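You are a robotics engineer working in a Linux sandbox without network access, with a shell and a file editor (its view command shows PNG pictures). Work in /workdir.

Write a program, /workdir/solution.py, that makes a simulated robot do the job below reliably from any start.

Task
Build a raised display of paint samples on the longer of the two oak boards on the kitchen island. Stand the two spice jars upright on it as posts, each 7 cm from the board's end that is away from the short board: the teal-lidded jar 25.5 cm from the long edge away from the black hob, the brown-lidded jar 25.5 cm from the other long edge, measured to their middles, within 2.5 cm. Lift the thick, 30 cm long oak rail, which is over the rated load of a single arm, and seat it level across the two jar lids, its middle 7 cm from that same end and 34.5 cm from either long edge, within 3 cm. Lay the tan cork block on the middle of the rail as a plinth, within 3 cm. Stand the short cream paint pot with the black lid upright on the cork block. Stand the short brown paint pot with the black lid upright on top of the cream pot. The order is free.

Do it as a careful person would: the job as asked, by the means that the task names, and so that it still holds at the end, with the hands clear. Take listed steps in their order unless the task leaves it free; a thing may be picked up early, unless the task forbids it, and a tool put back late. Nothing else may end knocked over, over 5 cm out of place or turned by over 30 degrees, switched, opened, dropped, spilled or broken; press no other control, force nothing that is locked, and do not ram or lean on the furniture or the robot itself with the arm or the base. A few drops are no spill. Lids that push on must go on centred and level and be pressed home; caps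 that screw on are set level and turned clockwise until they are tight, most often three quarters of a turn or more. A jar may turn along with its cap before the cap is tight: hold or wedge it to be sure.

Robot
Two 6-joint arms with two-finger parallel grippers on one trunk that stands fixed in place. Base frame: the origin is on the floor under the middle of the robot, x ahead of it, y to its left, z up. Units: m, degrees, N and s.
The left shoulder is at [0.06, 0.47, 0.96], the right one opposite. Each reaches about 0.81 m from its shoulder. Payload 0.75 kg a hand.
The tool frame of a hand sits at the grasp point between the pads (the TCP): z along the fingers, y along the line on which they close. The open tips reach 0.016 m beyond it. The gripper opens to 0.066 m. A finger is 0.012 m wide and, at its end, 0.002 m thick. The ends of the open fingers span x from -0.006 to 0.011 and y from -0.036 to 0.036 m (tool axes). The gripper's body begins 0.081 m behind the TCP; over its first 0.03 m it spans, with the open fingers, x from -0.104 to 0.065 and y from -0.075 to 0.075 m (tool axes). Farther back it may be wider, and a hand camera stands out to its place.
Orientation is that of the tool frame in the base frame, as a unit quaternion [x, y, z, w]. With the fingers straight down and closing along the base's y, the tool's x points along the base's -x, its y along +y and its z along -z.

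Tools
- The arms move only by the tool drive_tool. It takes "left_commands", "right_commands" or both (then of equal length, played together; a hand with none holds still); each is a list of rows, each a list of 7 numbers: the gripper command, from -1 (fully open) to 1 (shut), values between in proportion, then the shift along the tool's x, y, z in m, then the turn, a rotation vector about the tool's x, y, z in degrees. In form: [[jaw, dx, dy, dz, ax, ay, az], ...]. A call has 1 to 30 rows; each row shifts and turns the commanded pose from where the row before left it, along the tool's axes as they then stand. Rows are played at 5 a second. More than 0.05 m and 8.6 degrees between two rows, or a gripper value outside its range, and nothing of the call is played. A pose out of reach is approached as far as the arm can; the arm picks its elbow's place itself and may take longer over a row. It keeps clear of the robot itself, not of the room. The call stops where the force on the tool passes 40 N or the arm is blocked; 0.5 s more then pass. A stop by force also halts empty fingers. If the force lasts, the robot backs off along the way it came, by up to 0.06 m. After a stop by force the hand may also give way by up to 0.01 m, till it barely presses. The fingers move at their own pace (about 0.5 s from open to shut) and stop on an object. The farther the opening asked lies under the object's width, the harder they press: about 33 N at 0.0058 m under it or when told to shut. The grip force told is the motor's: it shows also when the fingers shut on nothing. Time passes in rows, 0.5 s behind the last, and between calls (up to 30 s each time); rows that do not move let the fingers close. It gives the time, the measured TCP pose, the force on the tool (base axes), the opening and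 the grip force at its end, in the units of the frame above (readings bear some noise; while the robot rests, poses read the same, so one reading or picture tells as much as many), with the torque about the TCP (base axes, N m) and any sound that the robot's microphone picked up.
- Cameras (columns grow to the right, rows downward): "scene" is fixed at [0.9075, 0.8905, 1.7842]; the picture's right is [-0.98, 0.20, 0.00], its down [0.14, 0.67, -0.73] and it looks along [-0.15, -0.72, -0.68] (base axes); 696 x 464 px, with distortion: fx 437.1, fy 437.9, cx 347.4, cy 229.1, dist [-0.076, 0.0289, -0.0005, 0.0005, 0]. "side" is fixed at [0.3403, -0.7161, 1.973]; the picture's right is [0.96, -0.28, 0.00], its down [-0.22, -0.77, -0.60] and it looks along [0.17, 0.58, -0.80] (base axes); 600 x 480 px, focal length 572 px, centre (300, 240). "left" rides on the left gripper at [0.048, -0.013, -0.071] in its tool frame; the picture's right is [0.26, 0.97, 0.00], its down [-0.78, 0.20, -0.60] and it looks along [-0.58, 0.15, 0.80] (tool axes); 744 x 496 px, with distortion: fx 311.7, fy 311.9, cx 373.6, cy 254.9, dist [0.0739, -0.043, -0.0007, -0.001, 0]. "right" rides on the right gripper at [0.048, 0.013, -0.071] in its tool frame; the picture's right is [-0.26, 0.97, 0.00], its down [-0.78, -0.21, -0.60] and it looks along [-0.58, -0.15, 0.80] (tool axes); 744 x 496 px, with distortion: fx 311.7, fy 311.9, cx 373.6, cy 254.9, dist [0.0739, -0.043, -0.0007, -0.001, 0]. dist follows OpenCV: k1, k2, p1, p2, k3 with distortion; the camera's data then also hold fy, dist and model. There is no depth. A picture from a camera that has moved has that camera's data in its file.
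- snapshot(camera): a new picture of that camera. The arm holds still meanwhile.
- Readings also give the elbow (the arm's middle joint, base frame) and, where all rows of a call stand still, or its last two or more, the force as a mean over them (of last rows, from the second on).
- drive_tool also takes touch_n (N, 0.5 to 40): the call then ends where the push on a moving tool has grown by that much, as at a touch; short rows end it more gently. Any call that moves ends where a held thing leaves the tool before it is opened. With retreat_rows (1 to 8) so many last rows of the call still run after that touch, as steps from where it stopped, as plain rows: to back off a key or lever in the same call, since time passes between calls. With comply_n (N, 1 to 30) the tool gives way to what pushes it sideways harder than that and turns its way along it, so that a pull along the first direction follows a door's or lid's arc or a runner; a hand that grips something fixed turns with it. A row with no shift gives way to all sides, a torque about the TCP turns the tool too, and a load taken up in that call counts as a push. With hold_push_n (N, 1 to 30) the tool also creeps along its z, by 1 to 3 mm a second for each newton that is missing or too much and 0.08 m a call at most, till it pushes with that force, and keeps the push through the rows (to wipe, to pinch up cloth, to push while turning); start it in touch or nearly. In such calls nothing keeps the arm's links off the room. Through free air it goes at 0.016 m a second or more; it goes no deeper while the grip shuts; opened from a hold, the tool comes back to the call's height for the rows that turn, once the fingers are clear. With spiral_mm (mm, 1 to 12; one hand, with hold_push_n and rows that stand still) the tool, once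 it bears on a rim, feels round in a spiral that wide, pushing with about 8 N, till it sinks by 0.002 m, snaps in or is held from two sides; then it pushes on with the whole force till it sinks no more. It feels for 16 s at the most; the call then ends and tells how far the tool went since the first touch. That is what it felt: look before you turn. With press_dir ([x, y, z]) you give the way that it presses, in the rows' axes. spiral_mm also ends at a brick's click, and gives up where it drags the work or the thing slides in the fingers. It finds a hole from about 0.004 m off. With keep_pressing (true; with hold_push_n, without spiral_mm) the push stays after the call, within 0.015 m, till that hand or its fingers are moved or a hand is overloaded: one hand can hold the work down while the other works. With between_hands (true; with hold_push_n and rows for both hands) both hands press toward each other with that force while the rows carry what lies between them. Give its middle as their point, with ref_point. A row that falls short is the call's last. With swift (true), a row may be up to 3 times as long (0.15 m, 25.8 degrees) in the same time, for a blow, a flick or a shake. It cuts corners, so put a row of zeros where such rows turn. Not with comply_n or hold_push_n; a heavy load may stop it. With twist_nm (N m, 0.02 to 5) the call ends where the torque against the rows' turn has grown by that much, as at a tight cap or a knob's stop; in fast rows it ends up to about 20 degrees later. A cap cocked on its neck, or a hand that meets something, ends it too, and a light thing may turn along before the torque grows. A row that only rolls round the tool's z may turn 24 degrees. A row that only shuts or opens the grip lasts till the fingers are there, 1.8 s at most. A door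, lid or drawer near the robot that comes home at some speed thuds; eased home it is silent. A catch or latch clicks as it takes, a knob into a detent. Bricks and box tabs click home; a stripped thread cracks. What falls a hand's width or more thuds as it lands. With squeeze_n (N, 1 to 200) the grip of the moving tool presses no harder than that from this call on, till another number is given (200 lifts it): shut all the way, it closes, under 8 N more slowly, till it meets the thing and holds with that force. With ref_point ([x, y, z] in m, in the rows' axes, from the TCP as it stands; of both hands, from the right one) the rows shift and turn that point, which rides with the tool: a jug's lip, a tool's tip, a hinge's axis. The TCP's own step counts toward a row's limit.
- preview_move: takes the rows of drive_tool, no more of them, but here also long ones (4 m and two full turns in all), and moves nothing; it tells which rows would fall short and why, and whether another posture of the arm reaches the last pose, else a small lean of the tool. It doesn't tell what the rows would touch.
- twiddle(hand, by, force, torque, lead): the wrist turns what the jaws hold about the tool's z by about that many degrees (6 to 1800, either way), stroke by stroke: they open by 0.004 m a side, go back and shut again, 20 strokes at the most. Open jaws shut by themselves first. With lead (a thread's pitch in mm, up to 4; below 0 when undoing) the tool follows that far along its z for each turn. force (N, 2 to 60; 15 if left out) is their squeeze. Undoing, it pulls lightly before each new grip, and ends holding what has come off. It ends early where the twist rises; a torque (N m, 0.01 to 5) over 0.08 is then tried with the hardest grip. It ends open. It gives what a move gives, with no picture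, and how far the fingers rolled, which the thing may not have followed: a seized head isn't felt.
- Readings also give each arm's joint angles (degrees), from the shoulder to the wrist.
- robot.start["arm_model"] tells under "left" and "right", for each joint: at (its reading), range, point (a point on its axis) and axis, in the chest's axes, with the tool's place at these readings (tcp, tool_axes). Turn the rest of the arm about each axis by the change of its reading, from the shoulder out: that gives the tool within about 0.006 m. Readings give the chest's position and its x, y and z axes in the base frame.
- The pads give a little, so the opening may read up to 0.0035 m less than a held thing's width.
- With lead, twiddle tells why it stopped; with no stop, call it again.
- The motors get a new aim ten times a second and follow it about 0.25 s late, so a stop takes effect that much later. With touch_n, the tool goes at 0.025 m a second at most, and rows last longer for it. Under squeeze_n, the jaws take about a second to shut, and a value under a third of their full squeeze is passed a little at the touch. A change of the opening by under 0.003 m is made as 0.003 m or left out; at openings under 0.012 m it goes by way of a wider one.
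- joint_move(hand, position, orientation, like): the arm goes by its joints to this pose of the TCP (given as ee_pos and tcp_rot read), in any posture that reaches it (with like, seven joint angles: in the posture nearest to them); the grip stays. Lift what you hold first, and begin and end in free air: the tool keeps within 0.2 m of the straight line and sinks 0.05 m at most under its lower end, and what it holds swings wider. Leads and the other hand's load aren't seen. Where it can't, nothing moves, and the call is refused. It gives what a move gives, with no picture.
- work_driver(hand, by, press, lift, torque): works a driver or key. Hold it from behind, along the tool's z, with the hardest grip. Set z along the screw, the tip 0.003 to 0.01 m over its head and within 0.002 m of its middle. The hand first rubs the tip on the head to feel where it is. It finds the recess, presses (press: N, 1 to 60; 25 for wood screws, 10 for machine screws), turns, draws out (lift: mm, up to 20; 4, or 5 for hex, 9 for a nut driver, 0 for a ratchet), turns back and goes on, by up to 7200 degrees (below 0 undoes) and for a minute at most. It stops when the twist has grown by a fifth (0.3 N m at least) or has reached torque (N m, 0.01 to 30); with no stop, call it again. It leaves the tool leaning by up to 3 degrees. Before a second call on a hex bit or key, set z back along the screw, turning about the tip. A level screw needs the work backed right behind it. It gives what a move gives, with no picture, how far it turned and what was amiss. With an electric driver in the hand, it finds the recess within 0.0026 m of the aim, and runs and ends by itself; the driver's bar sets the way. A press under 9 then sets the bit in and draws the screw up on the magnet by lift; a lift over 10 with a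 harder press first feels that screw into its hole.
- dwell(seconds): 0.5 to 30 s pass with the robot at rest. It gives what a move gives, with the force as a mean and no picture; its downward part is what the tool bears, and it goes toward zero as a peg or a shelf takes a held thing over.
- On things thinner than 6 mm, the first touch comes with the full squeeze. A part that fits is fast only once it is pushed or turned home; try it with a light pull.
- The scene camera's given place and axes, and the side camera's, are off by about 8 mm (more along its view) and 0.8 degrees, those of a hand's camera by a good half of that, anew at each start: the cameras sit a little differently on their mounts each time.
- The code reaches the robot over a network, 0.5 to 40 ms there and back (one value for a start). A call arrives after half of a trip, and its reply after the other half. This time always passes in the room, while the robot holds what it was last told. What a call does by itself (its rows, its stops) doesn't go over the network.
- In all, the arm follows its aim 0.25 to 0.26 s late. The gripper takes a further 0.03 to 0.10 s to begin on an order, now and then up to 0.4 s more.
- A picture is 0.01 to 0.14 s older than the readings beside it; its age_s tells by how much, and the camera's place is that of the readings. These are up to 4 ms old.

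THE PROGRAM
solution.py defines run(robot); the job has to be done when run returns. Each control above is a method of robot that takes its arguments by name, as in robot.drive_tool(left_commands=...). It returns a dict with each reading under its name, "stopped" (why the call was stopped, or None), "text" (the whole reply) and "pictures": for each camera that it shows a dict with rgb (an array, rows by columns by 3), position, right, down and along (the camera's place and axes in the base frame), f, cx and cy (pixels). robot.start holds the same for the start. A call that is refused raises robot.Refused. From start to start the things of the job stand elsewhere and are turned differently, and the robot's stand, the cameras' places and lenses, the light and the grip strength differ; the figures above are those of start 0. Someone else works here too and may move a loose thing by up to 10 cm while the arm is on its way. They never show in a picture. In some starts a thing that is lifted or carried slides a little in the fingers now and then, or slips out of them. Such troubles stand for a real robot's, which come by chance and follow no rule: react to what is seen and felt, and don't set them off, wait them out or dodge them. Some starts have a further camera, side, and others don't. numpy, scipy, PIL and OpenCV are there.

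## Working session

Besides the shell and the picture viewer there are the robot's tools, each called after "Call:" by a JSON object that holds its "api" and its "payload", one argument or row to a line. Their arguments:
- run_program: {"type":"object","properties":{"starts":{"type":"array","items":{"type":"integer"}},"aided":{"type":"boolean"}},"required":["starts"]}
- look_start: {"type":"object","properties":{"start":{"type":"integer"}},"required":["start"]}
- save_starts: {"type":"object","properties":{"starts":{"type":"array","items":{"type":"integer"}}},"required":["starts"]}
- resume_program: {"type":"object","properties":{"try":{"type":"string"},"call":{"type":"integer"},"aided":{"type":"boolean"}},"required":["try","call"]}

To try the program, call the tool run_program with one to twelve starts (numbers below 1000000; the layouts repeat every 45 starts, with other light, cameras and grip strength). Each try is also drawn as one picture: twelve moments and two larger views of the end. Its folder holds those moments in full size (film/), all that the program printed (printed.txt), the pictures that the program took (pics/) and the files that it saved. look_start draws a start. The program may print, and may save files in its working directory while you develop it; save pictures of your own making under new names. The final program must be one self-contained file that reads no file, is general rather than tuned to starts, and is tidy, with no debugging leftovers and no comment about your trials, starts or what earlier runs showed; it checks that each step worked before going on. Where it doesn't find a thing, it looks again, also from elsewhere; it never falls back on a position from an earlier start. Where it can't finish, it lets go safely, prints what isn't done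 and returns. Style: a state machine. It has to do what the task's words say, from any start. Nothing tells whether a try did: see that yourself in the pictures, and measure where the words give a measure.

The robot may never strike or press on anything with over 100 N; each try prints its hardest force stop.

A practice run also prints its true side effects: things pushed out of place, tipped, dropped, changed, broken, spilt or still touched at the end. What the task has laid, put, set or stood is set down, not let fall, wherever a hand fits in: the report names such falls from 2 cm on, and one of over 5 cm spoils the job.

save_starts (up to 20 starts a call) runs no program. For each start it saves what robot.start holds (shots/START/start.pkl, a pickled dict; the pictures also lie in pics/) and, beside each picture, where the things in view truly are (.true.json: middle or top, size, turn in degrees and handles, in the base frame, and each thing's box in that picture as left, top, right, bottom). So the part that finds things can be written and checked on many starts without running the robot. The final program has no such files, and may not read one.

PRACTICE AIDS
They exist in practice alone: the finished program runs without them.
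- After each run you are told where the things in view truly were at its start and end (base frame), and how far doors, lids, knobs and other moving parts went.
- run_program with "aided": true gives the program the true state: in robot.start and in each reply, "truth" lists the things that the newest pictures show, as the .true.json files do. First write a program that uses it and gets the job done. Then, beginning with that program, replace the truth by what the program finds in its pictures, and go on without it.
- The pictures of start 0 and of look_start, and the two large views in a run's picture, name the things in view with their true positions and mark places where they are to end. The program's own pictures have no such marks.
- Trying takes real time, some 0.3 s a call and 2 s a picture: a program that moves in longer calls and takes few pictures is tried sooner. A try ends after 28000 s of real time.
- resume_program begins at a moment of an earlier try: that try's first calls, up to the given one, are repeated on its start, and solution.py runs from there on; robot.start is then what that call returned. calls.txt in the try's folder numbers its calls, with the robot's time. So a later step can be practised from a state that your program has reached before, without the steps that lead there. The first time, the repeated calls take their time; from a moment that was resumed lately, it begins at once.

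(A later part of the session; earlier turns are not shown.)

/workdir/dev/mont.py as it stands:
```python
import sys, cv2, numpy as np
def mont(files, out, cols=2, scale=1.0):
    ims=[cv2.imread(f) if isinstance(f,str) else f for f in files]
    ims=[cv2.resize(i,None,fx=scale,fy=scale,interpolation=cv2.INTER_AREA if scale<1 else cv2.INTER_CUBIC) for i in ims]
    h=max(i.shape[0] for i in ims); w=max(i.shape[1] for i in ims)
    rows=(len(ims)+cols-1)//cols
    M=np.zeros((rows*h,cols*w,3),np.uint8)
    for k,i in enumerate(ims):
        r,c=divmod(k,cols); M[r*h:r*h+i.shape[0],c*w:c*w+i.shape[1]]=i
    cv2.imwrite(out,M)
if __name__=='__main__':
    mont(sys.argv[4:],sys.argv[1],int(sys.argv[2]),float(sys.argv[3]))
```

```bash
cd /workdir; cat > /tmp/a.py <<'E'
import pickle, json, glob, os, numpy as np
for i in sorted(map(int,os.listdir('shots'))):
    if i<20: continue
    s=pickle.load(open(f'shots/{i}/start.pkl','rb'))
    T={}
    for f in glob.glob(f'shots/{i}/pics/*.true.json'):
        for t in json.load(open(f))['things']:
            T[(t['name'],tuple(t.get('centre',t.get('top'))))]=t
    b=[np.array(k[1]) for k in T if k[0]=='long oak board'][0]
    print(i,len(s['pictures']),np.round(s['left_ee_pos'][:2],2),b,[ (k[0][:5],*np.round(np.array(k[1])-b,3)[:2].tolist(),int(T[k]['yaw'])) for k in sorted(T) if k[0][:5] in('cream','oak p','cork ','brown')], np.round(s['pictures']['scene']['position'],2), s['pictures']['left']['f'])
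E
python3 /tmp/a.py
```

```text
20 4 [0.28 0.22] [0.884 0.05  0.904] [('brown', -0.474, -0.31, 180), ('cork ', -0.484, 0.29, 180), ('cream', -0.343, 0.19, 116), ('oak p', -0.314, -0.01, -90)] [1.06 0.92 2.23] 311.7
21 4 [0.29 0.21] [0.934 0.05  0.904] [('brown', -0.474, -0.31, -180), ('cork ', -0.484, 0.29, -180), ('cream', -0.244, 0.244, 135), ('oak p', -0.314, -0.01, -90)] [ 1.56 -0.19  1.98] 311.7
22 4 [0.28 0.22] [0.884 0.05  0.904] [('brown', -0.474, -0.31, -180), ('cork ', -0.484, 0.29, -180), ('cream', -0.314, 0.216, -145), ('oak p', -0.314, -0.01, -90)] [0.93 0.86 1.82] 311.7
23 4 [0.3  0.19] [0.884 0.05  0.904] [('brown', -0.474, -0.31, 180), ('cork ', -0.484, 0.29, 180), ('cream', -0.25, 0.218, -171), ('oak p', -0.314, -0.01, -90)] [0.67 0.89 1.79] 311.7
24 4 [0.29 0.2 ] [0.934 0.05  0.904] [('brown', -0.474, -0.31, -180), ('cork ', -0.484, 0.29, -180), ('cream', -0.297, 0.274, -135), ('oak p', -0.314, -0.01, -90)] [ 1.08 -1.02  1.7 ] 311.7
25 4 [0.3  0.19] [0.884 0.05  0.904] [('brown', -0.474, -0.31, -180), ('cork ', -0.484, 0.29, -180), ('cream', -0.297, 0.157, -44), ('oak p', -0.314, -0.01, -90)] [0.81 1.25 1.9 ] 311.7
26 4 [0.29 0.2 ] [0.934 0.1   0.904] [('brown', -0.474, -0.31, -180), ('cork ', -0.484, 0.29, -180), ('cream', -0.424, 0.194, -28), ('oak p', -0.314, -0.01, -90)] [0.84 0.96 1.75] 311.7
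27 4 [0.3  0.19] [0.884 0.05  0.904] [('brown', -0.474, -0.31, 180), ('cork ', -0.484, 0.29, 180), ('cream', -0.374, 0.178, -29), ('oak p', -0.314, -0.01, -90)] [ 0.65 -0.77  2.02] 311.7
28 4 [0.27 0.23] [0.884 0.05  0.904] [('brown', -0.474, -0.31, 180), ('cork ', -0.484, 0.29, 180), ('cream', -0.292, 0.202, 137), ('oak p', -0.314, -0.01, -90)] [ 1.44 -0.48  1.94] 311.7
29 4 [0.3  0.19] [0.884 0.05  0.904] [('brown', -0.474, -0.31, -180), ('cork ', -0.484, 0.29, -180), ('cream', -0.297, 0.226, 133), ('oak p', -0.314, -0.01, -90)] [ 1.41 -0.69  1.83] 311.7
30 4 [0.3  0.18] [0.934 0.05  0.904] [('brown', -0.474, -0.31, -180), ('cork ', -0.484, 0.29, -180), ('cream', -0.376, 0.205, 112), ('oak p', -0.314, -0.01, -90)] [0.9  1.09 2.11] 311.7
31 4 [0.29 0.2 ] [0.934 0.1   0.904] [('brown', -0.474, -0.31, -180), ('cork ', -0.484, 0.29, -180), ('cream', -0.393, 0.122, -87), ('oak p', -0.314, -0.01, -90)] [0.87 0.9  1.84] 311.7
32 4 [0.3  0.47] [0.934 0.    0.904] [('brown', -0.474, -0.31, 180), ('cork ', -0.484, 0.29, 180), ('cream', -0.391, 0.204, -61), ('oak p', -0.314, -0.01, -90)] [0.87 0.95 1.71] 311.7
33 4 [0.3  0.29] [0.884 0.1   0.904] [('brown', -0.474, -0.31, 180), ('cork ', -0.484, 0.29, 180), ('cream', -0.383, 0.161, -79), ('oak p', -0.314, -0.01, -90)] [1.61 0.47 1.76] 311.7
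34 4 [0.3  0.19] [0.884 0.05  0.904] [('brown', -0.474, -0.31, 180), ('cork ', -0.484, 0.29, 180), ('cream', -0.406, 0.127, 170), ('oak p', -0.314, -0.01, -90)] [ 0.61 -0.8   1.99] 311.7
35 4 [0.25 0.15] [0.884 0.05  0.904] [('brown', -0.474, -0.31, 180), ('cork ', -0.484, 0.29, 180), ('cream', -0.303, 0.195, 33), ('oak p', -0.314, -0.01, -90)] [1.23 0.79 1.77] 311.7
36 4 [0.28 0.22] [0.884 0.05  0.904] [('brown', -0.474, -0.31, -180), ('cork ', -0.484, 0.29, -180), ('cream', -0.348, 0.25, -13), ('oak p', -0.314, -0.01, -90)] [0.77 0.85 1.85] 311.7
37 4 [0.27 0.23] [0.884 0.1   0.904] [('brown', -0.474, -0.31, 180), ('cork ', -0.484, 0.29, 180), ('cream', -0.303, 0.242, -164), ('oak p', -0.314, -0.01, -90)] [0.55 0.85 1.87] 311.7
38 4 [0.26 0.24] [0.934 0.1   0.904] [('brown', -0.474, -0.31, 180), ('cork ', -0.484, 0.29, 180), ('cream', -0.33, 0.251, -43), ('oak p', -0.314, -0.01, -90)] [1.1  0.97 1.68] 311.7
39 4 [0.29 0.21] [0.884 0.05  0.904] [('brown', -0.474, -0.31, -180), ('cork ', -0.484, 0.29, -180), ('cream', -0.361, 0.215, 19), ('oak p', -0.314, -0.01, -90)] [1.19 0.68 1.91] 311.7
40 4 [0.28 0.31] [0.884 0.15  0.904] [('brown', -0.474, -0.31, 180), ('cork ', -0.484, 0.29, 180), ('cream', -0.38, 0.135, -66), ('oak p', -0.314, -0.01, -90)] [0.58 0.82 1.95] 311.7
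41 4 [0.3  0.19] [0.884 0.05  0.904] [('brown', -0.474, -0.31, -180), ('cork ', -0.484, 0.29, -180), ('cream', -0.304, 0.216, 80), ('oak p', -0.314, -0.01, -90)] [1.02 0.87 2.28] 311.7
42 4 [0.25 0.14] [0.884 0.    0.904] [('brown', -0.474, -0.31, -180), ('cork ', -0.484, 0.29, -180), ('cream', -0.32, 0.167, 138), ('oak p', -0.314, -0.01, -90)] [1.21 0.71 1.83] 311.7
43 4 [0.28 0.22] [0.884 0.05  0.904] [('brown', -0.474, -0.31, -180), ('cork ', -0.484, 0.29, -180), ('cream', -0.283, 0.29, -33), ('oak p', -0.314, -0.01, -90)] [ 1.41 -0.44  1.99] 311.7
44 4 [0.3  0.47] [0.884 0.    0.904] [('brown', -0.474, -0.31, 180), ('cork ', -0.484, 0.29, 180), ('cream', -0.37, 0.146, -138), ('oak p', -0.314, -0.01, -90)] [0.86 0.94 1.71] 311.7
45 4 [0.25 0.14] [0.884 0.05  0.904] [('brown', -0.474, -0.31, -180), ('cork ', -0.484, 0.29, -180), ('cream', -0.423, 0.144, -26), ('oak p', -0.314, -0.01, -90)] [0.64 0.75 1.95] 311.7
46 4 [0.28 0.22] [0.884 0.05  0.904] [('brown', -0.474, -0.31, 180), ('cork ', -0.484, 0.29, 180), ('cream', -0.331, 0.285, 159), ('oak p', -0.314, -0.01, -90)] [0.99 1.26 1.84] 311.7
47 4 [0.28 0.22] [0.934 0.05  0.904] [('brown', -0.474, -0.31, -180), ('cork ', -0.484, 0.29, -180), ('cream', -0.403, 0.178, -20), ('oak p', -0.314, -0.01, -90)] [0.51 0.7  1.95] 311.7
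1000 4 [0.25 0.14] [0.884 0.05  0.904] [('brown', -0.474, -0.31, 180), ('cork ', -0.484, 0.29, 180), ('cream', -0.386, 0.14, -161), ('oak p', -0.314, -0.01, -90)] [1.17 0.6  1.98] 311.7
123456 4 [0.3  0.18] [0.934 0.05  0.904] [('brown', -0.474, -0.31, -180), ('cork ', -0.484, 0.29, -180), ('cream', -0.244, 0.244, 135), ('oak p', -0.314, -0.01, -90)] [ 0.79 -0.98  1.82] 311.7
```

```bash
cd /workdir; cat > solution.py <<'E'
import numpy as np, pickle, time
from scipy.spatial.transform import Rotation as R
def run(robot):
    def show(tag,r,h='left'):
        print(tag, r['t'], r[h+'_ee_pos'], r[h+'_tcp_rot'], r[h+'_wrist_force'], r[h+'_finger_gap'], r[h+'_joint angles'], r['stopped'], list(r['pictures']))
    s=robot.start
    print(list(s.keys())); print(s.get('truth'))
    print([m for m in dir(robot) if not m.startswith('_')])
    show('start',s)
    r=robot.drive_tool(left_commands=[[-1,0,0,0,0,0,0]]*2); print(r['text']); print(list(r.keys())); show('zero',r)
    r=robot.drive_tool(left_commands=[[-1,0,0,0,0,0,0]]*2); show('zero',r)
    for k in range(4):
        r=robot.drive_tool(left_commands=[[-1,-0.002,0,0,0,0,0]]); show('x2',r)
    for k in range(3):
        r=robot.drive_tool(left_commands=[[-1,-0.025,0,0,0,0,0]]*2); show('x50',r)
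    for k in range(4):
        r=robot.drive_tool(left_commands=[[-1,0,0.002,0,0,0,0]]); show('y2',r)
    for k in range(4):
        r=robot.drive_tool(left_commands=[[-1,0,0,0.003,0,0,0]]); show('z3',r)
    for k in range(6):
        r=robot.drive_tool(left_commands=[[-1,0,0,-0.003,0,0,0]]); show('z-3',r)
    r=robot.snapshot(camera='left'); print(r['text']); print(list(r.keys())); print(r.get('truth'))
    r=robot.preview_move(left_commands=[[-1,-0.4,0,0,0,0,0]]); print(r['text']); print(list(r.keys()))
    r=robot.preview_move(left_commands=[[-1,0,0,0,0,0,0]]); print(r['text']); print(list(r.keys()))
    r=robot.joint_move(hand='left',position=[0.35,0.3,1.15],orientation=[0,1,0,0]); print(r['text']); show('jm',r)
    r=robot.drive_tool(left_commands=[[-1,0,0,0,0,0,0]]*2); show('zero',r)
    r=robot.dwell(seconds=1); show('dwell',r)
    r=robot.drive_tool(left_commands=[[0,0,0,0,0,0,0]]); show('half',r)
    robot.snapshot(camera='left')
    r=robot.drive_tool(left_commands=[[1,0,0,0,0,0,0]]); show('shut',r); print(r['text'])
    robot.snapshot(camera='left')
E
```

```text
(no output)
```

Call:
{"api": "run_program", "payload": {
  "starts": [0],
  "aided": true
}}

```text
start 0: the program ran to its end; ended at 24 s after 33 calls; force stops 0; side effects: none; picture: runs/004_start0/film.png
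truly, at the start (base frame, m): spice jar middle [0.39, 0.25, 0.954], turned -180.0 degrees; long oak board top [0.884, 0.05, 0.904], turned -180.0 degrees; spice jar middle [0.39, -0.17, 0.954], turned -180.0 degrees; oak plinth rail middle [0.57, 0.04, 1.034], turned -90.0 degrees; cork sanding block middle [0.4, 0.34, 0.918], turned -180.0 degrees; cream touch-up paint pot middle [0.461, 0.194, 0.928], turned -26.0 degrees; brown touch-up paint pot middle [0.41, -0.26, 0.928], turned -180.0 degrees; lid middle [0.39, 0.25, 0.998], turned 180.0 degrees; lid middle [0.39, -0.17, 0.998], turned 180.0 degrees; white cable drum middle [0.57, 0.04, 0.959], turned 180.0 degrees
truly, at the end (base frame, m): spice jar middle [0.39, 0.25, 0.954], turned -180.0 degrees; long oak board top [0.884, 0.05, 0.904], turned -180.0 degrees; spice jar middle [0.39, -0.17, 0.954], turned -180.0 degrees; oak plinth rail middle [0.57, 0.04, 1.034], turned -90.0 degrees; cork sanding block middle [0.4, 0.34, 0.918], turned -180.0 degrees; cream touch-up paint pot middle [0.461, 0.194, 0.928], turned -26.0 degrees; brown touch-up paint pot middle [0.41, -0.26, 0.928], turned -180.0 degrees; lid middle [0.39, 0.25, 0.998], turned 180.0 degrees; lid middle [0.39, -0.17, 0.998], turned 180.0 degrees; white cable drum middle [0.57, 0.04, 0.959], turned 180.0 degrees
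s at the shoulder); short by 0.4 m and 0.0 degrees; no clear posture reaches the last pose from here)
['stopped', 'text', 'left hand would fall short', 'truth', 'pictures']
every row is in reach
['stopped', 'text', 'every row is in reach', 'truth', 'pictures']
t: 19.3
left_ee_pos: [0.3537, 0.296, 1.1407]
left_tcp_rot: [0.001, 1.0, 0.009, -0.013]
left_wrist_force: [14.5, -9.5, 10.3]
left_wrist_torque: [0.14, 0.3, 0.01]
left_finger_gap: 0.0661
left_grip_force: 0.0
left_joint angles: [30.7, -0.2, 0.0, 74.7, 0.0, 107.3, 30.5]
left_elbow: [0.11, 0.4402, 1.26]
right_ee_pos: [0.3004, -0.4693, 1.1586]
right_tcp_rot: [0.001, 1.0, 0.001, -0.004]
right_wrist_force: [-0.8, 0.1, -0.8]
right_wrist_torque: [0.05, -0.08, 0.03]
right_finger_gap: 0.0661
right_grip_force: 0.1
right_joint angles: [0.1, -19.2, 0.0, 90.7, 0.1, 109.0, 0.2]
right_elbow: [0.0179, -0.47, 1.2632]
chest position: [-0.0001, -0.0, 0.96]
chest axes: [[1.0, 0.0, 0.0], [0.0, 1.0, 0.0], [0.0, 0.0, 1.0]]
jm 19.3 [0.3537, 0.296, 1.1407] [0.001, 1.0, 0.009, -0.013] [14.5, -9.5, 10.3] 0.0661 [30.7, -0.2, 0.0, 74.7, 0.0, 107.3, 30.5] None []
zero 20.2 [0.3535, 0.2963, 1.1403] [0.001, 1.0, 0.009, -0.013] [13.7, -9.6, 10.4] 0.0661 [30.7, -0.2, 0.0, 74.9, 0.0, 107.3, 30.5] None []
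dwell 21.8 [0.3534, 0.2964, 1.1402] [0.001, 1.0, 0.009, -0.013] [12.5, -8.3, 9.1] 0.0661 [30.7, -0.3, 0.0, 74.9, 0.0, 107.2, 30.5] None []
half 22.7 [0.3536, 0.2968, 1.1401] [0.001, 1.0, 0.009, -0.013] [7.7, -6.2, 3.1] 0.0331 [30.6, -0.3, 0.0, 74.9, 0.0, 107.2, 30.4] None []
shut 23.7 [0.3535, 0.2969, 1.1402] [0.001, 1.0, 0.009, -0.013] [6.0, -4.6, 1.8] 0.0 [30.6, -0.3, 0.0, 74.9, -0.1, 107.2, 30.4] None []
t: 23.7
left_ee_pos: [0.3535, 0.2969, 1.1402]
left_tcp_rot: [0.001, 1.0, 0.009, -0.013]
left_wrist_force: [6.0, -4.6, 1.8]
left_mean force: [6.59, -4.4, 2.04]
left_wrist_torque: [-0.15, -0.2, 0.0]
left_finger_gap: 0.0
left_grip_force: 26.1
left_joint angles: [30.6, -0.3, 0.0, 74.9, -0.1, 107.2, 30.4]
left_elbow: [0.11, 0.4409, 1.26]
right_ee_pos: [0.3004, -0.4693, 1.1586]
right_tcp_rot: [0.001, 1.0, 0.001, -0.004]
right_wrist_force: [-1.0, -0.2, -0.8]
right_mean force: [-0.55, -0.42, -0.16]
right_wrist_torque: [0.07, -0.1, 0.03]
right_finger_gap: 0.0661
right_grip_force: 0.0
right_joint angles: [0.1, -19.2, 0.0, 90.7, 0.1, 109.0, 0.2]
right_elbow: [0.0179, -0.47, 1.2632]
left joints allow a turn about the tool's z of: [200.0, -140.0]
chest position: [-0.0001, -0.0, 0.96]
chest axes: [[1.0, 0.0, 0.0], [0.0, 1.0, 0.0], [0.0, 0.0, 1.0]]
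```

```bash
cd /workdir; ls runs/004_start0 runs/004_start0/*/; grep -v '^right_\|^chest' runs/004_start0/printed.txt | cut -c1-420 | head -75; head -5 runs/004_start0/calls.txt
```

```text
runs/004_start0:
calls.txt
film
film.png
pics
printed.txt
solution.py

runs/004_start0/film/:
00_0s.png
01_0s.png
02_6s.png
03_6s.png
04_11s.png
05_11s.png
06_16s.png
07_16s.png
08_22s.png
09_22s.png
10_24s.png
11_24s.png

runs/004_start0/pics/:
000_left.json
000_left.png
000_right.json
000_right.png
000_scene.json
000_scene.png
000_side.json
000_side.png
027_left.json
027_left.png
035_left.json
035_left.png
037_left.json
037_left.png
['stopped', 'text', 't', 'left_ee_pos', 'left_tcp_rot', 'left_wrist_force', 'left_wrist_torque', 'left_finger_gap', 'left_grip_force', 'left_joint angles', 'left_elbow', 'right_ee_pos', 'right_tcp_rot', 'right_wrist_force', 'right_wrist_torque', 'right_finger_gap', 'right_grip_force', 'right_joint angles', 'right_elbow', 'chest position', 'chest axes', 'truth', 'pictures', 'arm_model']
[{'name': 'spice jar', 'centre': [0.39, 0.25, 0.954], 'size': [0.043, 0.043, 0.1], 'yaw': -180.0, 'tilt': 0, 'foot_top_z': [0.904, 1.004]}, {'name': 'long oak board', 'top': [0.884, 0.05, 0.904], 'size': [0.96, 0.56], 'yaw': -180.0}, {'name': 'spice jar', 'centre': [0.39, -0.17, 0.954], 'size': [0.043, 0.043, 0.1], 'yaw': -180.0, 'tilt': 0, 'foot_top_z': [0.904, 1.004]}, {'name': 'oak plinth rail', 'centre': [0.57, 0
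['Refused', 'start']
start 0.0 [0.2742, 0.2249, 1.2075] [0.0, 1.0, 0.004, -0.003] [-0.2, 0.3, -1.4] 0.0661 [48.9, 1.4, 0.0, 58.9, 0.0, 120.3, 48.8] None ['scene', 'right', 'left', 'side']
t: 1.0
left_ee_pos: [0.2741, 0.225, 1.2076]
left_tcp_rot: [0.0, 1.0, 0.004, -0.003]
left_wrist_force: [-5.2, 5.4, -10.1]
left_mean force: [-4.36, 4.81, -8.5]
left_wrist_torque: [-0.2, -0.3, 0.01]
left_finger_gap: 0.0661
left_grip_force: 0.1
left_joint angles: [48.9, 1.4, 0.0, 58.8, 0.0, 120.4, 48.8]
left_elbow: [0.104, 0.4199, 1.2581]
left joints allow a turn about the tool's z of: [220.0, -120.0]
['stopped', 'text', 't', 'left_ee_pos', 'left_tcp_rot', 'left_wrist_force', 'left_mean force', 'left_wrist_torque', 'left_finger_gap', 'left_grip_force', 'left_joint angles', 'left_elbow', 'right_ee_pos', 'right_tcp_rot', 'right_wrist_force', 'right_mean force', 'right_wrist_torque', 'right_finger_gap', 'right_grip_force', 'right_joint angles', 'right_elbow', "left joints allow a turn about the tool's z of", 'chest p
zero 1.0 [0.2741, 0.225, 1.2076] [0.0, 1.0, 0.004, -0.003] [-5.2, 5.4, -10.1] 0.0661 [48.9, 1.4, 0.0, 58.8, 0.0, 120.4, 48.8] None []
zero 1.9 [0.2741, 0.225, 1.2077] [0.0, 1.0, 0.004, -0.003] [-5.0, 5.5, -8.9] 0.0661 [48.9, 1.4, 0.0, 58.8, 0.0, 120.4, 48.8] None []
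x2 2.6 [0.2752, 0.2263, 1.2088] [-0.001, 1.0, 0.004, -0.003] [-10.7, 10.2, -17.7] 0.0661 [48.6, 1.5, 0.0, 58.5, 0.0, 120.5, 48.6] None []
x2 3.4 [0.2767, 0.2266, 1.2081] [-0.001, 1.0, 0.004, -0.003] [-11.1, 10.2, -15.7] 0.0661 [48.3, 1.6, 0.0, 58.5, 0.0, 120.5, 48.3] None []
x2 4.1 [0.2786, 0.2266, 1.2083] [-0.001, 1.0, 0.004, -0.003] [-11.0, 10.8, -17.6] 0.0661 [48.1, 1.8, 0.0, 58.2, 0.0, 120.6, 48.1] None []
x2 4.8 [0.2806, 0.227, 1.2083] [-0.001, 1.0, 0.004, -0.003] [-11.9, 10.3, -17.7] 0.0661 [47.8, 2.1, 0.0, 57.8, 0.0, 120.6, 47.8] None []
x50 5.8 [0.3296, 0.2239, 1.209] [-0.001, 1.0, 0.004, -0.004] [-14.2, 12.3, -19.9] 0.0661 [42.4, 11.4, 0.0, 44.9, 0.0, 124.3, 42.4] None []
x50 6.5 [0.3483, 0.2242, 1.2084] [-0.001, 1.0, 0.001, -0.001] [-15.7, 12.1, -20.6] 0.0661 [40.5, 14.9, 0.0, 39.7, 0.0, 125.5, 40.5] None []
x50 7.2 [0.356, 0.2239, 1.2071] [-0.001, 1.0, 0.001, -0.001] [-17.6, 12.6, -21.9] 0.0661 [39.7, 16.6, 0.0, 37.4, 0.0, 126.2, 39.8] None []
y2 8.1 [0.3588, 0.2257, 1.2045] [-0.001, 1.0, 0.002, -0.002] [9.8, -9.2, 14.2] 0.0661 [39.3, 16.5, 0.0, 38.2, 0.0, 125.7, 39.3] None []
y2 8.8 [0.3613, 0.2264, 1.2003] [-0.001, 1.0, 0.004, -0.004] [14.2, -12.6, 18.1] 0.0661 [38.9, 16.4, 0.0, 39.3, 0.0, 125.0, 39.0] None []
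y2 9.5 [0.3622, 0.2281, 1.1961] [-0.001, 1.0, 0.007, -0.008] [18.7, -16.6, 19.9] 0.0661 [38.7, 16.1, 0.0, 40.7, 0.0, 124.5, 38.8] None []
y2 10.3 [0.3629, 0.23, 1.1959] [-0.002, 1.0, 0.007, -0.008] [17.7, -15.5, 20.2] 0.0661 [38.4, 15.8, 0.0, 41.3, 0.0, 124.2, 38.5] None []
z3 11.0 [0.3624, 0.2308, 1.1938] [-0.002, 1.0, 0.007, -0.008] [19.0, -15.0, 19.8] 0.0661 [38.3, 15.1, 0.0, 42.8, 0.0, 123.3, 38.5] None []
z3 11.7 [0.3627, 0.2306, 1.1906] [-0.002, 1.0, 0.007, -0.008] [18.2, -14.6, 19.1] 0.0661 [38.3, 14.6, 0.0, 44.4, 0.0, 122.3, 38.5] None []
z3 12.5 [0.3628, 0.2309, 1.1871] [-0.002, 1.0, 0.007, -0.008] [17.5, -15.7, 17.7] 0.0661 [38.3, 14.0, 0.0, 46.0, 0.0, 121.3, 38.5] None []
z3 13.2 [0.3624, 0.2308, 1.185] [-0.002, 1.0, 0.006, -0.008] [17.8, -15.9, 18.4] 0.0661 [38.3, 13.5, 0.0, 47.1, 0.0, 120.5, 38.5] None []
z-3 13.9 [0.3616, 0.2314, 1.1866] [-0.002, 1.0, 0.007, -0.008] [-3.4, 2.7, -11.4] 0.0661 [38.3, 13.6, 0.0, 46.7, 0.0, 120.9, 38.5] None []
z-3 14.7 [0.3605, 0.2328, 1.1937] [-0.002, 1.0, 0.004, -0.004] [-10.1, 7.8, -15.7] 0.0661 [38.3, 13.6, 0.0, 45.1, 0.0, 121.9, 38.4] None []
z-3 15.5 [0.3589, 0.2343, 1.2009] [-0.002, 1.0, 0.0, 0.0] [-15.0, 10.1, -19.3] 0.0661 [38.3, 13.7, 0.0, 43.4, 0.0, 122.9, 38.4] None []
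z-3 16.3 [0.3582, 0.2352, 1.2046] [-0.002, 1.0, -0.001, 0.002] [-16.7, 12.0, -20.8] 0.0661 [38.2, 13.9, 0.0, 42.1, 0.0, 123.8, 38.3] None []
z-3 17.1 [0.3581, 0.2358, 1.2075] [-0.002, 1.0, -0.001, 0.002] [-16.4, 12.0, -20.8] 0.0661 [38.2, 14.3, 0.0, 40.9, 0.0, 124.6, 38.3] None []
z-3 17.8 [0.3583, 0.2358, 1.2104] [-0.002, 1.0, -0.001, 0.002] [-16.7, 11.4, -21.8] 0.0661 [38.2, 15.0, 0.0, 39.1, 0.0, 125.7, 38.3] None []
taken
['stopped', 'text', 'taken', 'truth', 'pictures']
[{'name': 'spice jar', 'centre': [0.39, 0.25, 0.954], 'size': [0.043, 0.043, 0.1], 'yaw': -180.0, 'tilt': 0, 'foot_top_z': [0.904, 1.004]}, {'name': 'long oak board', 'top': [0.884, 0.05, 0.904], 'size': [0.96, 0.56], 'yaw': -180.0}, {'name': 'spice jar', 'centre': [0.39, -0.17, 0.954], 'size': [0.043, 0.043, 0.1], 'yaw': -180.0, 'tilt': 0, 'foot_top_z': [0.904, 1.004]}, {'name': 'oak plinth rail', 'centre': [0.57, 0
left hand would fall short: row 1 (row 1: joint 5 at its end (1 is at the shoulder); short by 0.4 m and 0.0 degrees; no clear posture reaches the last pose from here)
['stopped', 'text', 'left hand would fall short', 'truth', 'pictures']
every row is in reach
['stopped', 'text', 'every row is in reach', 'truth', 'pictures']
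t: 19.3
left_ee_pos: [0.3537, 0.296, 1.1407]
left_tcp_rot: [0.001, 1.0, 0.009, -0.013]
left_wrist_force: [14.5, -9.5, 10.3]
left_wrist_torque: [0.14, 0.3, 0.01]
left_finger_gap: 0.0661
left_grip_force: 0.0
left_joint angles: [30.7, -0.2, 0.0, 74.7, 0.0, 107.3, 30.5]
left_elbow: [0.11, 0.4402, 1.26]
jm 19.3 [0.3537, 0.296, 1.1407] [0.001, 1.0, 0.009, -0.013] [14.5, -9.5, 10.3] 0.0661 [30.7, -0.2, 0.0, 74.7, 0.0, 107.3, 30.5] None []
zero 20.2 [0.3535, 0.2963, 1.1403] [0.001, 1.0, 0.009, -0.013] [13.7, -9.6, 10.4] 0.0661 [30.7, -0.2, 0.0, 74.9, 0.0, 107.3, 30.5] None []
dwell 21.8 [0.3534, 0.2964, 1.1402] [0.001, 1.0, 0.009, -0.013] [12.5, -8.3, 9.1] 0.0661 [30.7, -0.3, 0.0, 74.9, 0.0, 107.2, 30.5] None []
half 22.7 [0.3536, 0.2968, 1.1401] [0.001, 1.0, 0.009, -0.013] [7.7, -6.2, 3.1] 0.0331 [30.6, -0.3, 0.0, 74.9, 0.0, 107.2, 30.4] None []
shut 23.7 [0.3535, 0.2969, 1.1402] [0.001, 1.0, 0.009, -0.013] [6.0, -4.6, 1.8] 0.0 [30.6, -0.3, 0.0, 74.9, -0.1, 107.2, 30.4] None []
t: 23.7
left_ee_pos: [0.3535, 0.2969, 1.1402]
left_tcp_rot: [0.001, 1.0, 0.009, -0.013]
left_wrist_force: [6.0, -4.6, 1.8]
left_mean force: [6.59, -4.4, 2.04]
left_wrist_torque: [-0.15, -0.2, 0.0]
left_finger_gap: 0.0
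left_grip_force: 26.1
left_joint angles: [30.6, -0.3, 0.0, 74.9, -0.1, 107.2, 30.4]
left_elbow: [0.11, 0.4409, 1.26]
left joints allow a turn about the tool's z of: [200.0, -140.0]
1 1.0 s drive_tool
2 1.9 s drive_tool
3 2.6 s drive_tool
4 3.4 s drive_tool
5 4.1 s drive_tool
```

```bash
cd /workdir; python3 - <<'E'
import cv2,sys
sys.path.insert(0,'dev')
from mont import mont
a=cv2.imread('shots/0/pics/000_side.png')[0:160,30:230]
b=cv2.imread('shots/9/pics/000_scene.png')[304:464,170:370]
c=cv2.imread('shots/0/pics/000_scene.png')[60:220,496:696]
ims=[cv2.resize(i,None,fx=3,fy=3,interpolation=cv2.INTER_CUBIC) for i in (a,c)]
ims=[cv2.convertScaleAbs(i,alpha=1.8) for i in ims]
mont(ims+['runs/004_start0/pics/035_left.png','runs/004_start0/pics/037_left.png'],'view/a.png',2)
print(cv2.imread('runs/004_start0/film.png').shape, cv2.imread('runs/004_start0/film/11_24s.png').shape)
E
```

```text
(1000, 1280, 3) (400, 640, 3)
```

View /workdir/view/a.png

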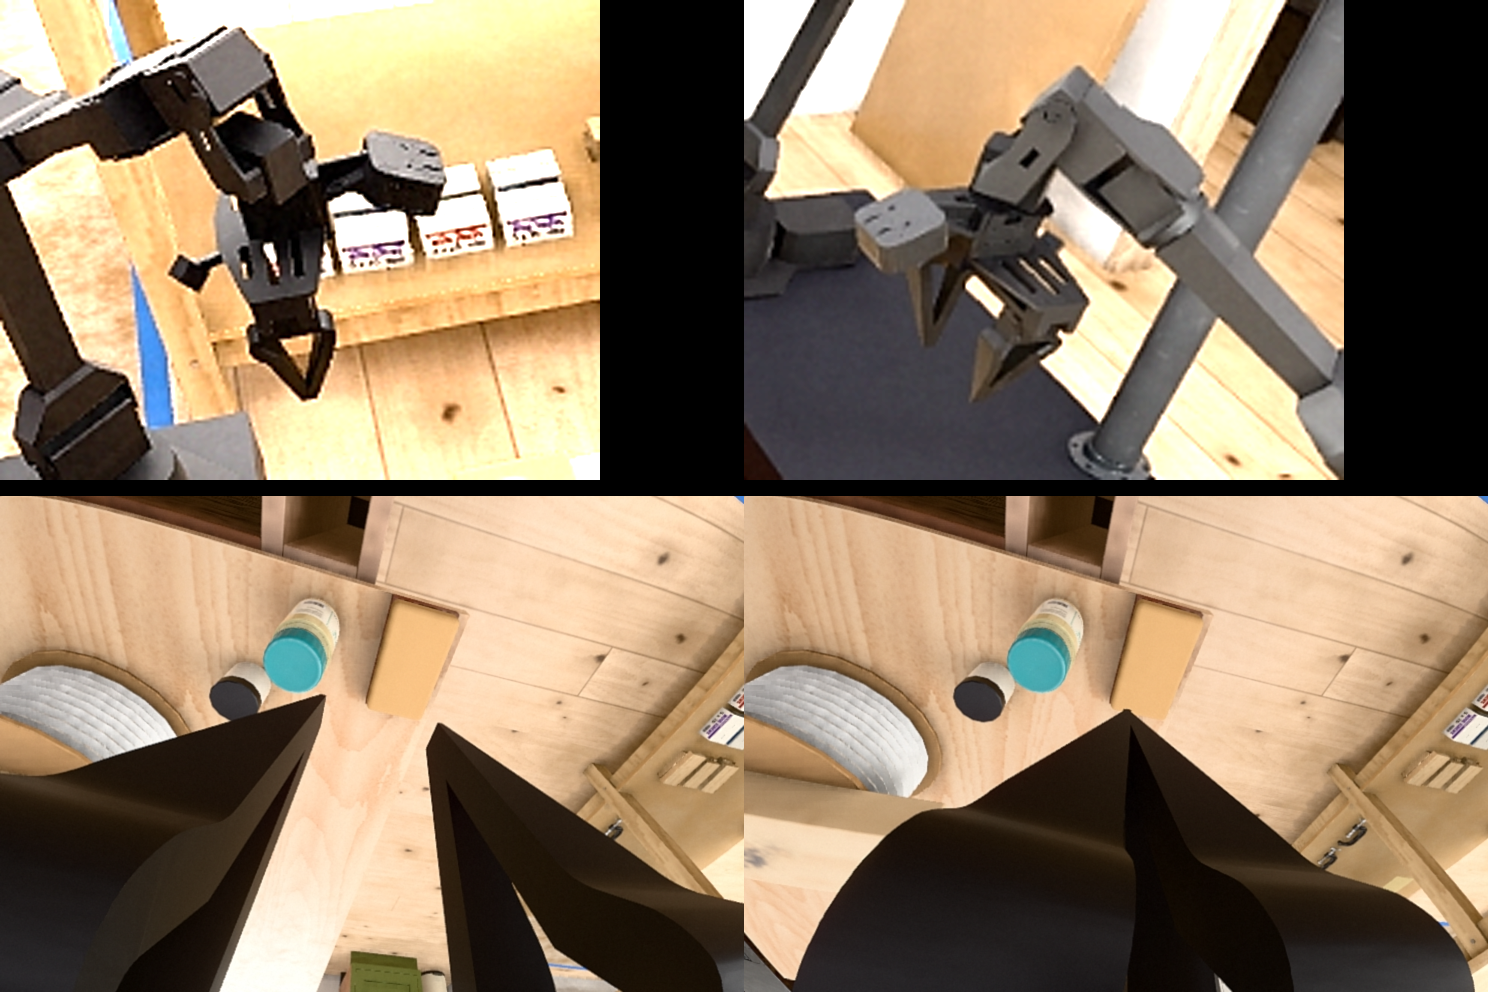

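```bash
cd /workdir; cat > dev/kin.py <<'E'
import numpy as np
from scipy.spatial.transform import Rotation as Rot
SIDE={'left':1.0,'right':-1.0}
UP=np.array([0.05955,0,0.3]); FORE=0.3; HAND=0.1997
M=np.array([[0,0,1.],[0,1,0],[-1,0,0]])
LIM=np.radians([[-175,175],[-104,70],[2,178],[-175,175],[-105,126],[-175,175]])
def rx(a): c,s=np.cos(a),np.sin(a); return np.array([[1,0,0],[0,c,-s],[0,s,c]])
def ry(a): c,s=np.cos(a),np.sin(a); return np.array([[c,0,s],[0,1,0],[-s,0,c]])
def rz(a): c,s=np.cos(a),np.sin(a); return np.array([[c,-s,0],[s,c,0],[0,0,1]])
def shoulder(h): return np.array([0.06,0.47*SIDE[h],0.96])
def chain(h,q):
    s=-SIDE[h]; p0=shoulder(h)
    R1=rz(s*q[0]); R2=R1@ry(q[1]); pe=p0+R2@UP; R3=R2@ry(q[2]-np.pi/2); pw=pe+R3[:,0]*FORE
    R4=R3@rx(s*q[3]); R5=R4@ry(q[4]); R6=R5@rx(s*q[5])
    axes=[s*np.array([0,0,1.]),R1[:,1],R1[:,1],s*R3[:,0],R4[:,1],s*R5[:,0]]
    return pw+R5[:,0]*HAND,R6@M,np.array(axes),np.array([p0,p0,pe,pw,pw,pw])
def fk(h,q): return chain(h,q)[:2]
def ik(h,p,R,flip=False):
    s=-SIDE[h]; w=p-R[:,2]*HAND-shoulder(h)
    a=np.arctan2(w[1],w[0]); r=np.hypot(w[0],w[1]); d=np.hypot(r,w[2]); L=np.linalg.norm(UP); off=np.arctan2(UP[0],UP[2])
    c=(d*d-L*L-FORE**2)/(2*L*FORE)
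    if abs(c)>1: return None
    b=np.arccos(c); q3=b+off
    q2=np.arctan2(r,w[2])-np.arctan2(FORE*np.sin(b),L+FORE*np.cos(b))-off
    W=(rz(a)@ry(q2+q3-np.pi/2)).T@R@M.T
    q5=np.arccos(np.clip(W[0,0],-1,1)); q4=np.arctan2(W[1,0],-W[2,0]); q6=np.arctan2(W[0,1],W[0,2])
    if flip:
        q5=-q5; q4=(q4+2*np.pi)%(2*np.pi)-np.pi; q6=(q6+2*np.pi)%(2*np.pi)-np.pi
    return np.array([s*a,q2,q3,s*q4,q5,s*q6])
def ok(q,m=3): return q is not None and np.all(q>LIM[:,0]+np.radians(m)) and np.all(q<LIM[:,1]-np.radians(m))
def att(yaw,pitch,roll=0): return rz(np.radians(yaw))@ry(np.radians(pitch))@rx(np.radians(roll))@M
def q6(a): a=np.radians(a); return a[[0,1,3,4,5,6]]
def q7(q): d=np.degrees(q); return [float(x) for x in (d[0],d[1],0,d[2],d[3],d[4],d[5])]
def radial(h,p): d=np.array(p)-shoulder(h); return np.degrees(np.arctan2(d[1],d[0]))
E
python3 - <<'E'
import sys; sys.path.insert(0,'dev')
from kin import *
np.set_printoptions(precision=3,suppress=True,linewidth=150)
p,R=fk('left',q6([48.88, 1.42, 0.0, 58.85, -0.03, 120.3, 48.78])); print(p,R, np.degrees(ik('left',p,R)))
p,R=fk('right',q6([-0.02, -19.24, 0.0, 90.7, 0.11, 108.88, 0.14])); print(p,R)
for bx,by in [(0.345,-0.01),(0.395,-0.01),(0.345,0.04),(0.395,0.09),(0.345,0.14)]:
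  for h in ('left','right'):
    s=SIDE[h]
    for yaw in (45,):
      for roll in (-90*s,90*s):
        out=[]
        for u in (0.225,0.07):
            R=att(-s*yaw,15,roll)
            q=ik(h,np.array([bx+u,by+s*0.138,1.05]),R)
            out.append(None if q is None else np.degrees(q).round())
        print(bx,by,h,yaw,roll,'toolx',R[:,0].round(1),*out)
E
```

```text
[0.274 0.225 1.208] [[-1.     0.002 -0.006]
 [ 0.001  1.     0.008]
 [ 0.006  0.008 -1.   ]] [ 48.88   1.42  58.85  -0.03 120.3   48.78]
[ 0.301 -0.47   1.159] [[-1.     0.002 -0.006]
 [ 0.002  1.     0.002]
 [ 0.006  0.002 -1.   ]]
0.345 -0.01 left 45 -90.0 toolx [-0.7 -0.7 -0. ] [ 29.  19.  95. 118.  18. -34.] [ 43.  -2. 125. 174.  17. -85.]
0.345 -0.01 left 45 90.0 toolx [ 0.7  0.7 -0. ] [ 29.  19.  95. 118.  18. 146.] [ 43.  -2. 125. 174.  17.  95.]
0.345 -0.01 right 45 90.0 toolx [-0.7  0.7 -0. ] [ 26.  17.  98. 117.  20. -33.] [ 40.  -5. 128. 165.  18. -77.]
0.345 -0.01 right 45 -90.0 toolx [ 0.7 -0.7 -0. ] [ 26.  17.  98. 117.  20. 147.] [ 40.  -5. 128. 165.  18. 103.]
0.395 -0.01 left 45 -90.0 toolx [-0.7 -0.7 -0. ] [ 26.  27.  83. 101.  19. -16.] [ 37.   4. 117. 155.  17. -68.]
0.395 -0.01 left 45 90.0 toolx [ 0.7  0.7 -0. ] [ 26.  27.  83. 101.  19. 164.] [ 37.   4. 117. 155.  17. 112.]
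0.395 -0.01 right 45 90.0 toolx [-0.7  0.7 -0. ] [ 24.  25.  85. 101.  21. -18.] [ 35.   2. 119. 148.  19. -62.]
0.395 -0.01 right 45 -90.0 toolx [ 0.7 -0.7 -0. ] [ 24.  25.  85. 101.  21. 162.] [ 35.   2. 119. 148.  19. 118.]
0.345 0.04 left 45 -90.0 toolx [-0.7 -0.7 -0. ] [ 23.  15. 101. 114.  24. -32.] [ 35.  -8. 131. 152.  20. -66.]
0.345 0.04 left 45 90.0 toolx [ 0.7  0.7 -0. ] [ 23.  15. 101. 114.  24. 148.] [ 35.  -8. 131. 152.  20. 114.]
0.345 0.04 right 45 90.0 toolx [-0.7  0.7 -0. ] [ 32.  21.  91. 120.  14. -35.] [  47.    1.  120. -173.   17.  -96.]
0.345 0.04 right 45 -90.0 toolx [ 0.7 -0.7 -0. ] [ 32.  21.  91. 120.  14. 145.] [  47.    1.  120. -173.   17.   84.]
0.395 0.09 left 45 -90.0 toolx [-0.7 -0.7 -0. ] [ 14.  21.  93. 100.  30. -21.] [ 21.  -4. 127. 124.  28. -44.]
0.395 0.09 left 45 90.0 toolx [ 0.7  0.7 -0. ] [ 14.  21.  93. 100.  30. 159.] [ 21.  -4. 127. 124.  28. 136.]
0.395 0.09 right 45 90.0 toolx [-0.7  0.7 -0. ] [34. 35. 69. 82. 11.  5.] [  47.   13.  104. -172.   12.  -97.]
0.395 0.09 right 45 -90.0 toolx [ 0.7 -0.7 -0. ] [  34.   35.   69.   82.   11. -175.] [  47.   13.  104. -172.   12.   83.]
0.345 0.14 left 45 -90.0 toolx [-0.7 -0.7 -0. ] [  8.  11. 108. 104.  36. -28.] [ 14. -16. 139. 115.  33. -38.]
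0.345 0.14 left 45 90.0 toolx [ 0.7  0.7 -0. ] [  8.  11. 108. 104.  36. 152.] [ 14. -16. 139. 115.  33. 142.]
0.345 0.14 right 45 90.0 toolx [-0.7  0.7 -0. ] [42. 33. 72. 92.  3. -3.] [  57.   14.  102. -134.   16. -132.]
0.345 0.14 right 45 -90.0 toolx [ 0.7 -0.7 -0. ] [ 42.  33.  72.  92.   3. 177.] [  57.   14.  102. -134.   16.   48.]
```

```bash
cd /workdir; cat dev/kin.py > solution.py; cat >> solution.py <<'E'
import pickle
def run(robot):
    log=[]; S=robot.start
    b=[t for t in S['truth'] if t['name']=='long oak board'][0]['top']; bx,by=b[0]-0.539,b[1]-0.01
    cmd={}
    def jm(h,p,R):
        q=ik(h,p,R); r=robot.joint_move(hand=h,position=list(map(float,p)),orientation=Rot.from_matrix(R).as_quat().tolist(),like=q7(q)); cmd[h]=(p,R); return r
    def path(h,p,R):
        p0,R0=cmd[h]; rv=Rot.from_matrix(R0.T@R).as_rotvec()
        n=int(max(2,np.ceil(np.linalg.norm(p-p0)/0.025),np.ceil(np.degrees(np.linalg.norm(rv))/6)))
        return [(p0+(p-p0)*k/n,R0@Rot.from_rotvec(rv*k/n).as_matrix()) for k in range(n+1)]
    def lin(h,p,R):
        P=path(h,p,R)
        rows=[[-1,*map(float,a[1].T@(c[0]-a[0])),*map(float,np.degrees(Rot.from_matrix(a[1].T@c[1]).as_rotvec()))] for a,c in zip(P,P[1:])]
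        for k in range(0,len(rows),30): r=robot.drive_tool(**{h+'_commands':rows[k:k+30]})
        cmd[h]=(p,R); return r
    def snap(h,r):
        s=robot.snapshot(camera=h); pic=dict(s['pictures'][h]); pic.pop('rgb')
        log.append(dict(cam=h,pic=pic,read={k:v for k,v in r.items() if k not in('pictures','text')},cmd=cmd[h]))
        print(h,np.round(1000*(np.array(r[h+'_ee_pos'])-cmd[h][0])),r[h+'_joint angles'],r[h+'_wrist_force'],r['stopped'])
    rng=np.random.default_rng(1)
    for h in ('left','right'):
        s=SIDE[h]
        p=np.array([bx+0.0,by+s*0.27,1.15]); r=jm(h,p,att(radial(h,p),75)); snap(h,r)
        k=0
        while k<26:
            v=rng.uniform(0.0,0.33); p=np.array([bx+rng.uniform(-0.03,0.25),by+s*v,rng.uniform(1.06,1.18) if v>0.22 else rng.uniform(1.11,1.2)])
            pitch=rng.uniform(50,95); roll=0; yaw=radial(h,p)
            if k>=12: roll=rng.uniform(-100,100); yaw+=rng.uniform(-25,25)
            if k>=20: pitch=rng.uniform(15,35); roll=s*90+rng.uniform(-10,10); yaw=-s*rng.uniform(55,80); p[2]=1.16
            R=att(yaw,pitch,roll)
            if not all(ok(ik(h,*x),4) for x in path(h,p,R)):
                if k==20 and ok(ik(h,p,R),8): r=jm(h,p,R); snap(h,r); k+=1
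                continue
            r=lin(h,p,R); snap(h,r); k+=1
        p=np.array([0.25,s*0.47,1.18]); jm(h,p,att(0,80))
    pickle.dump(dict(log=log,start={k:v for k,v in S.items() if k!='pictures'}),open('log.pkl','wb'))
E
```

```text
(no output)
```

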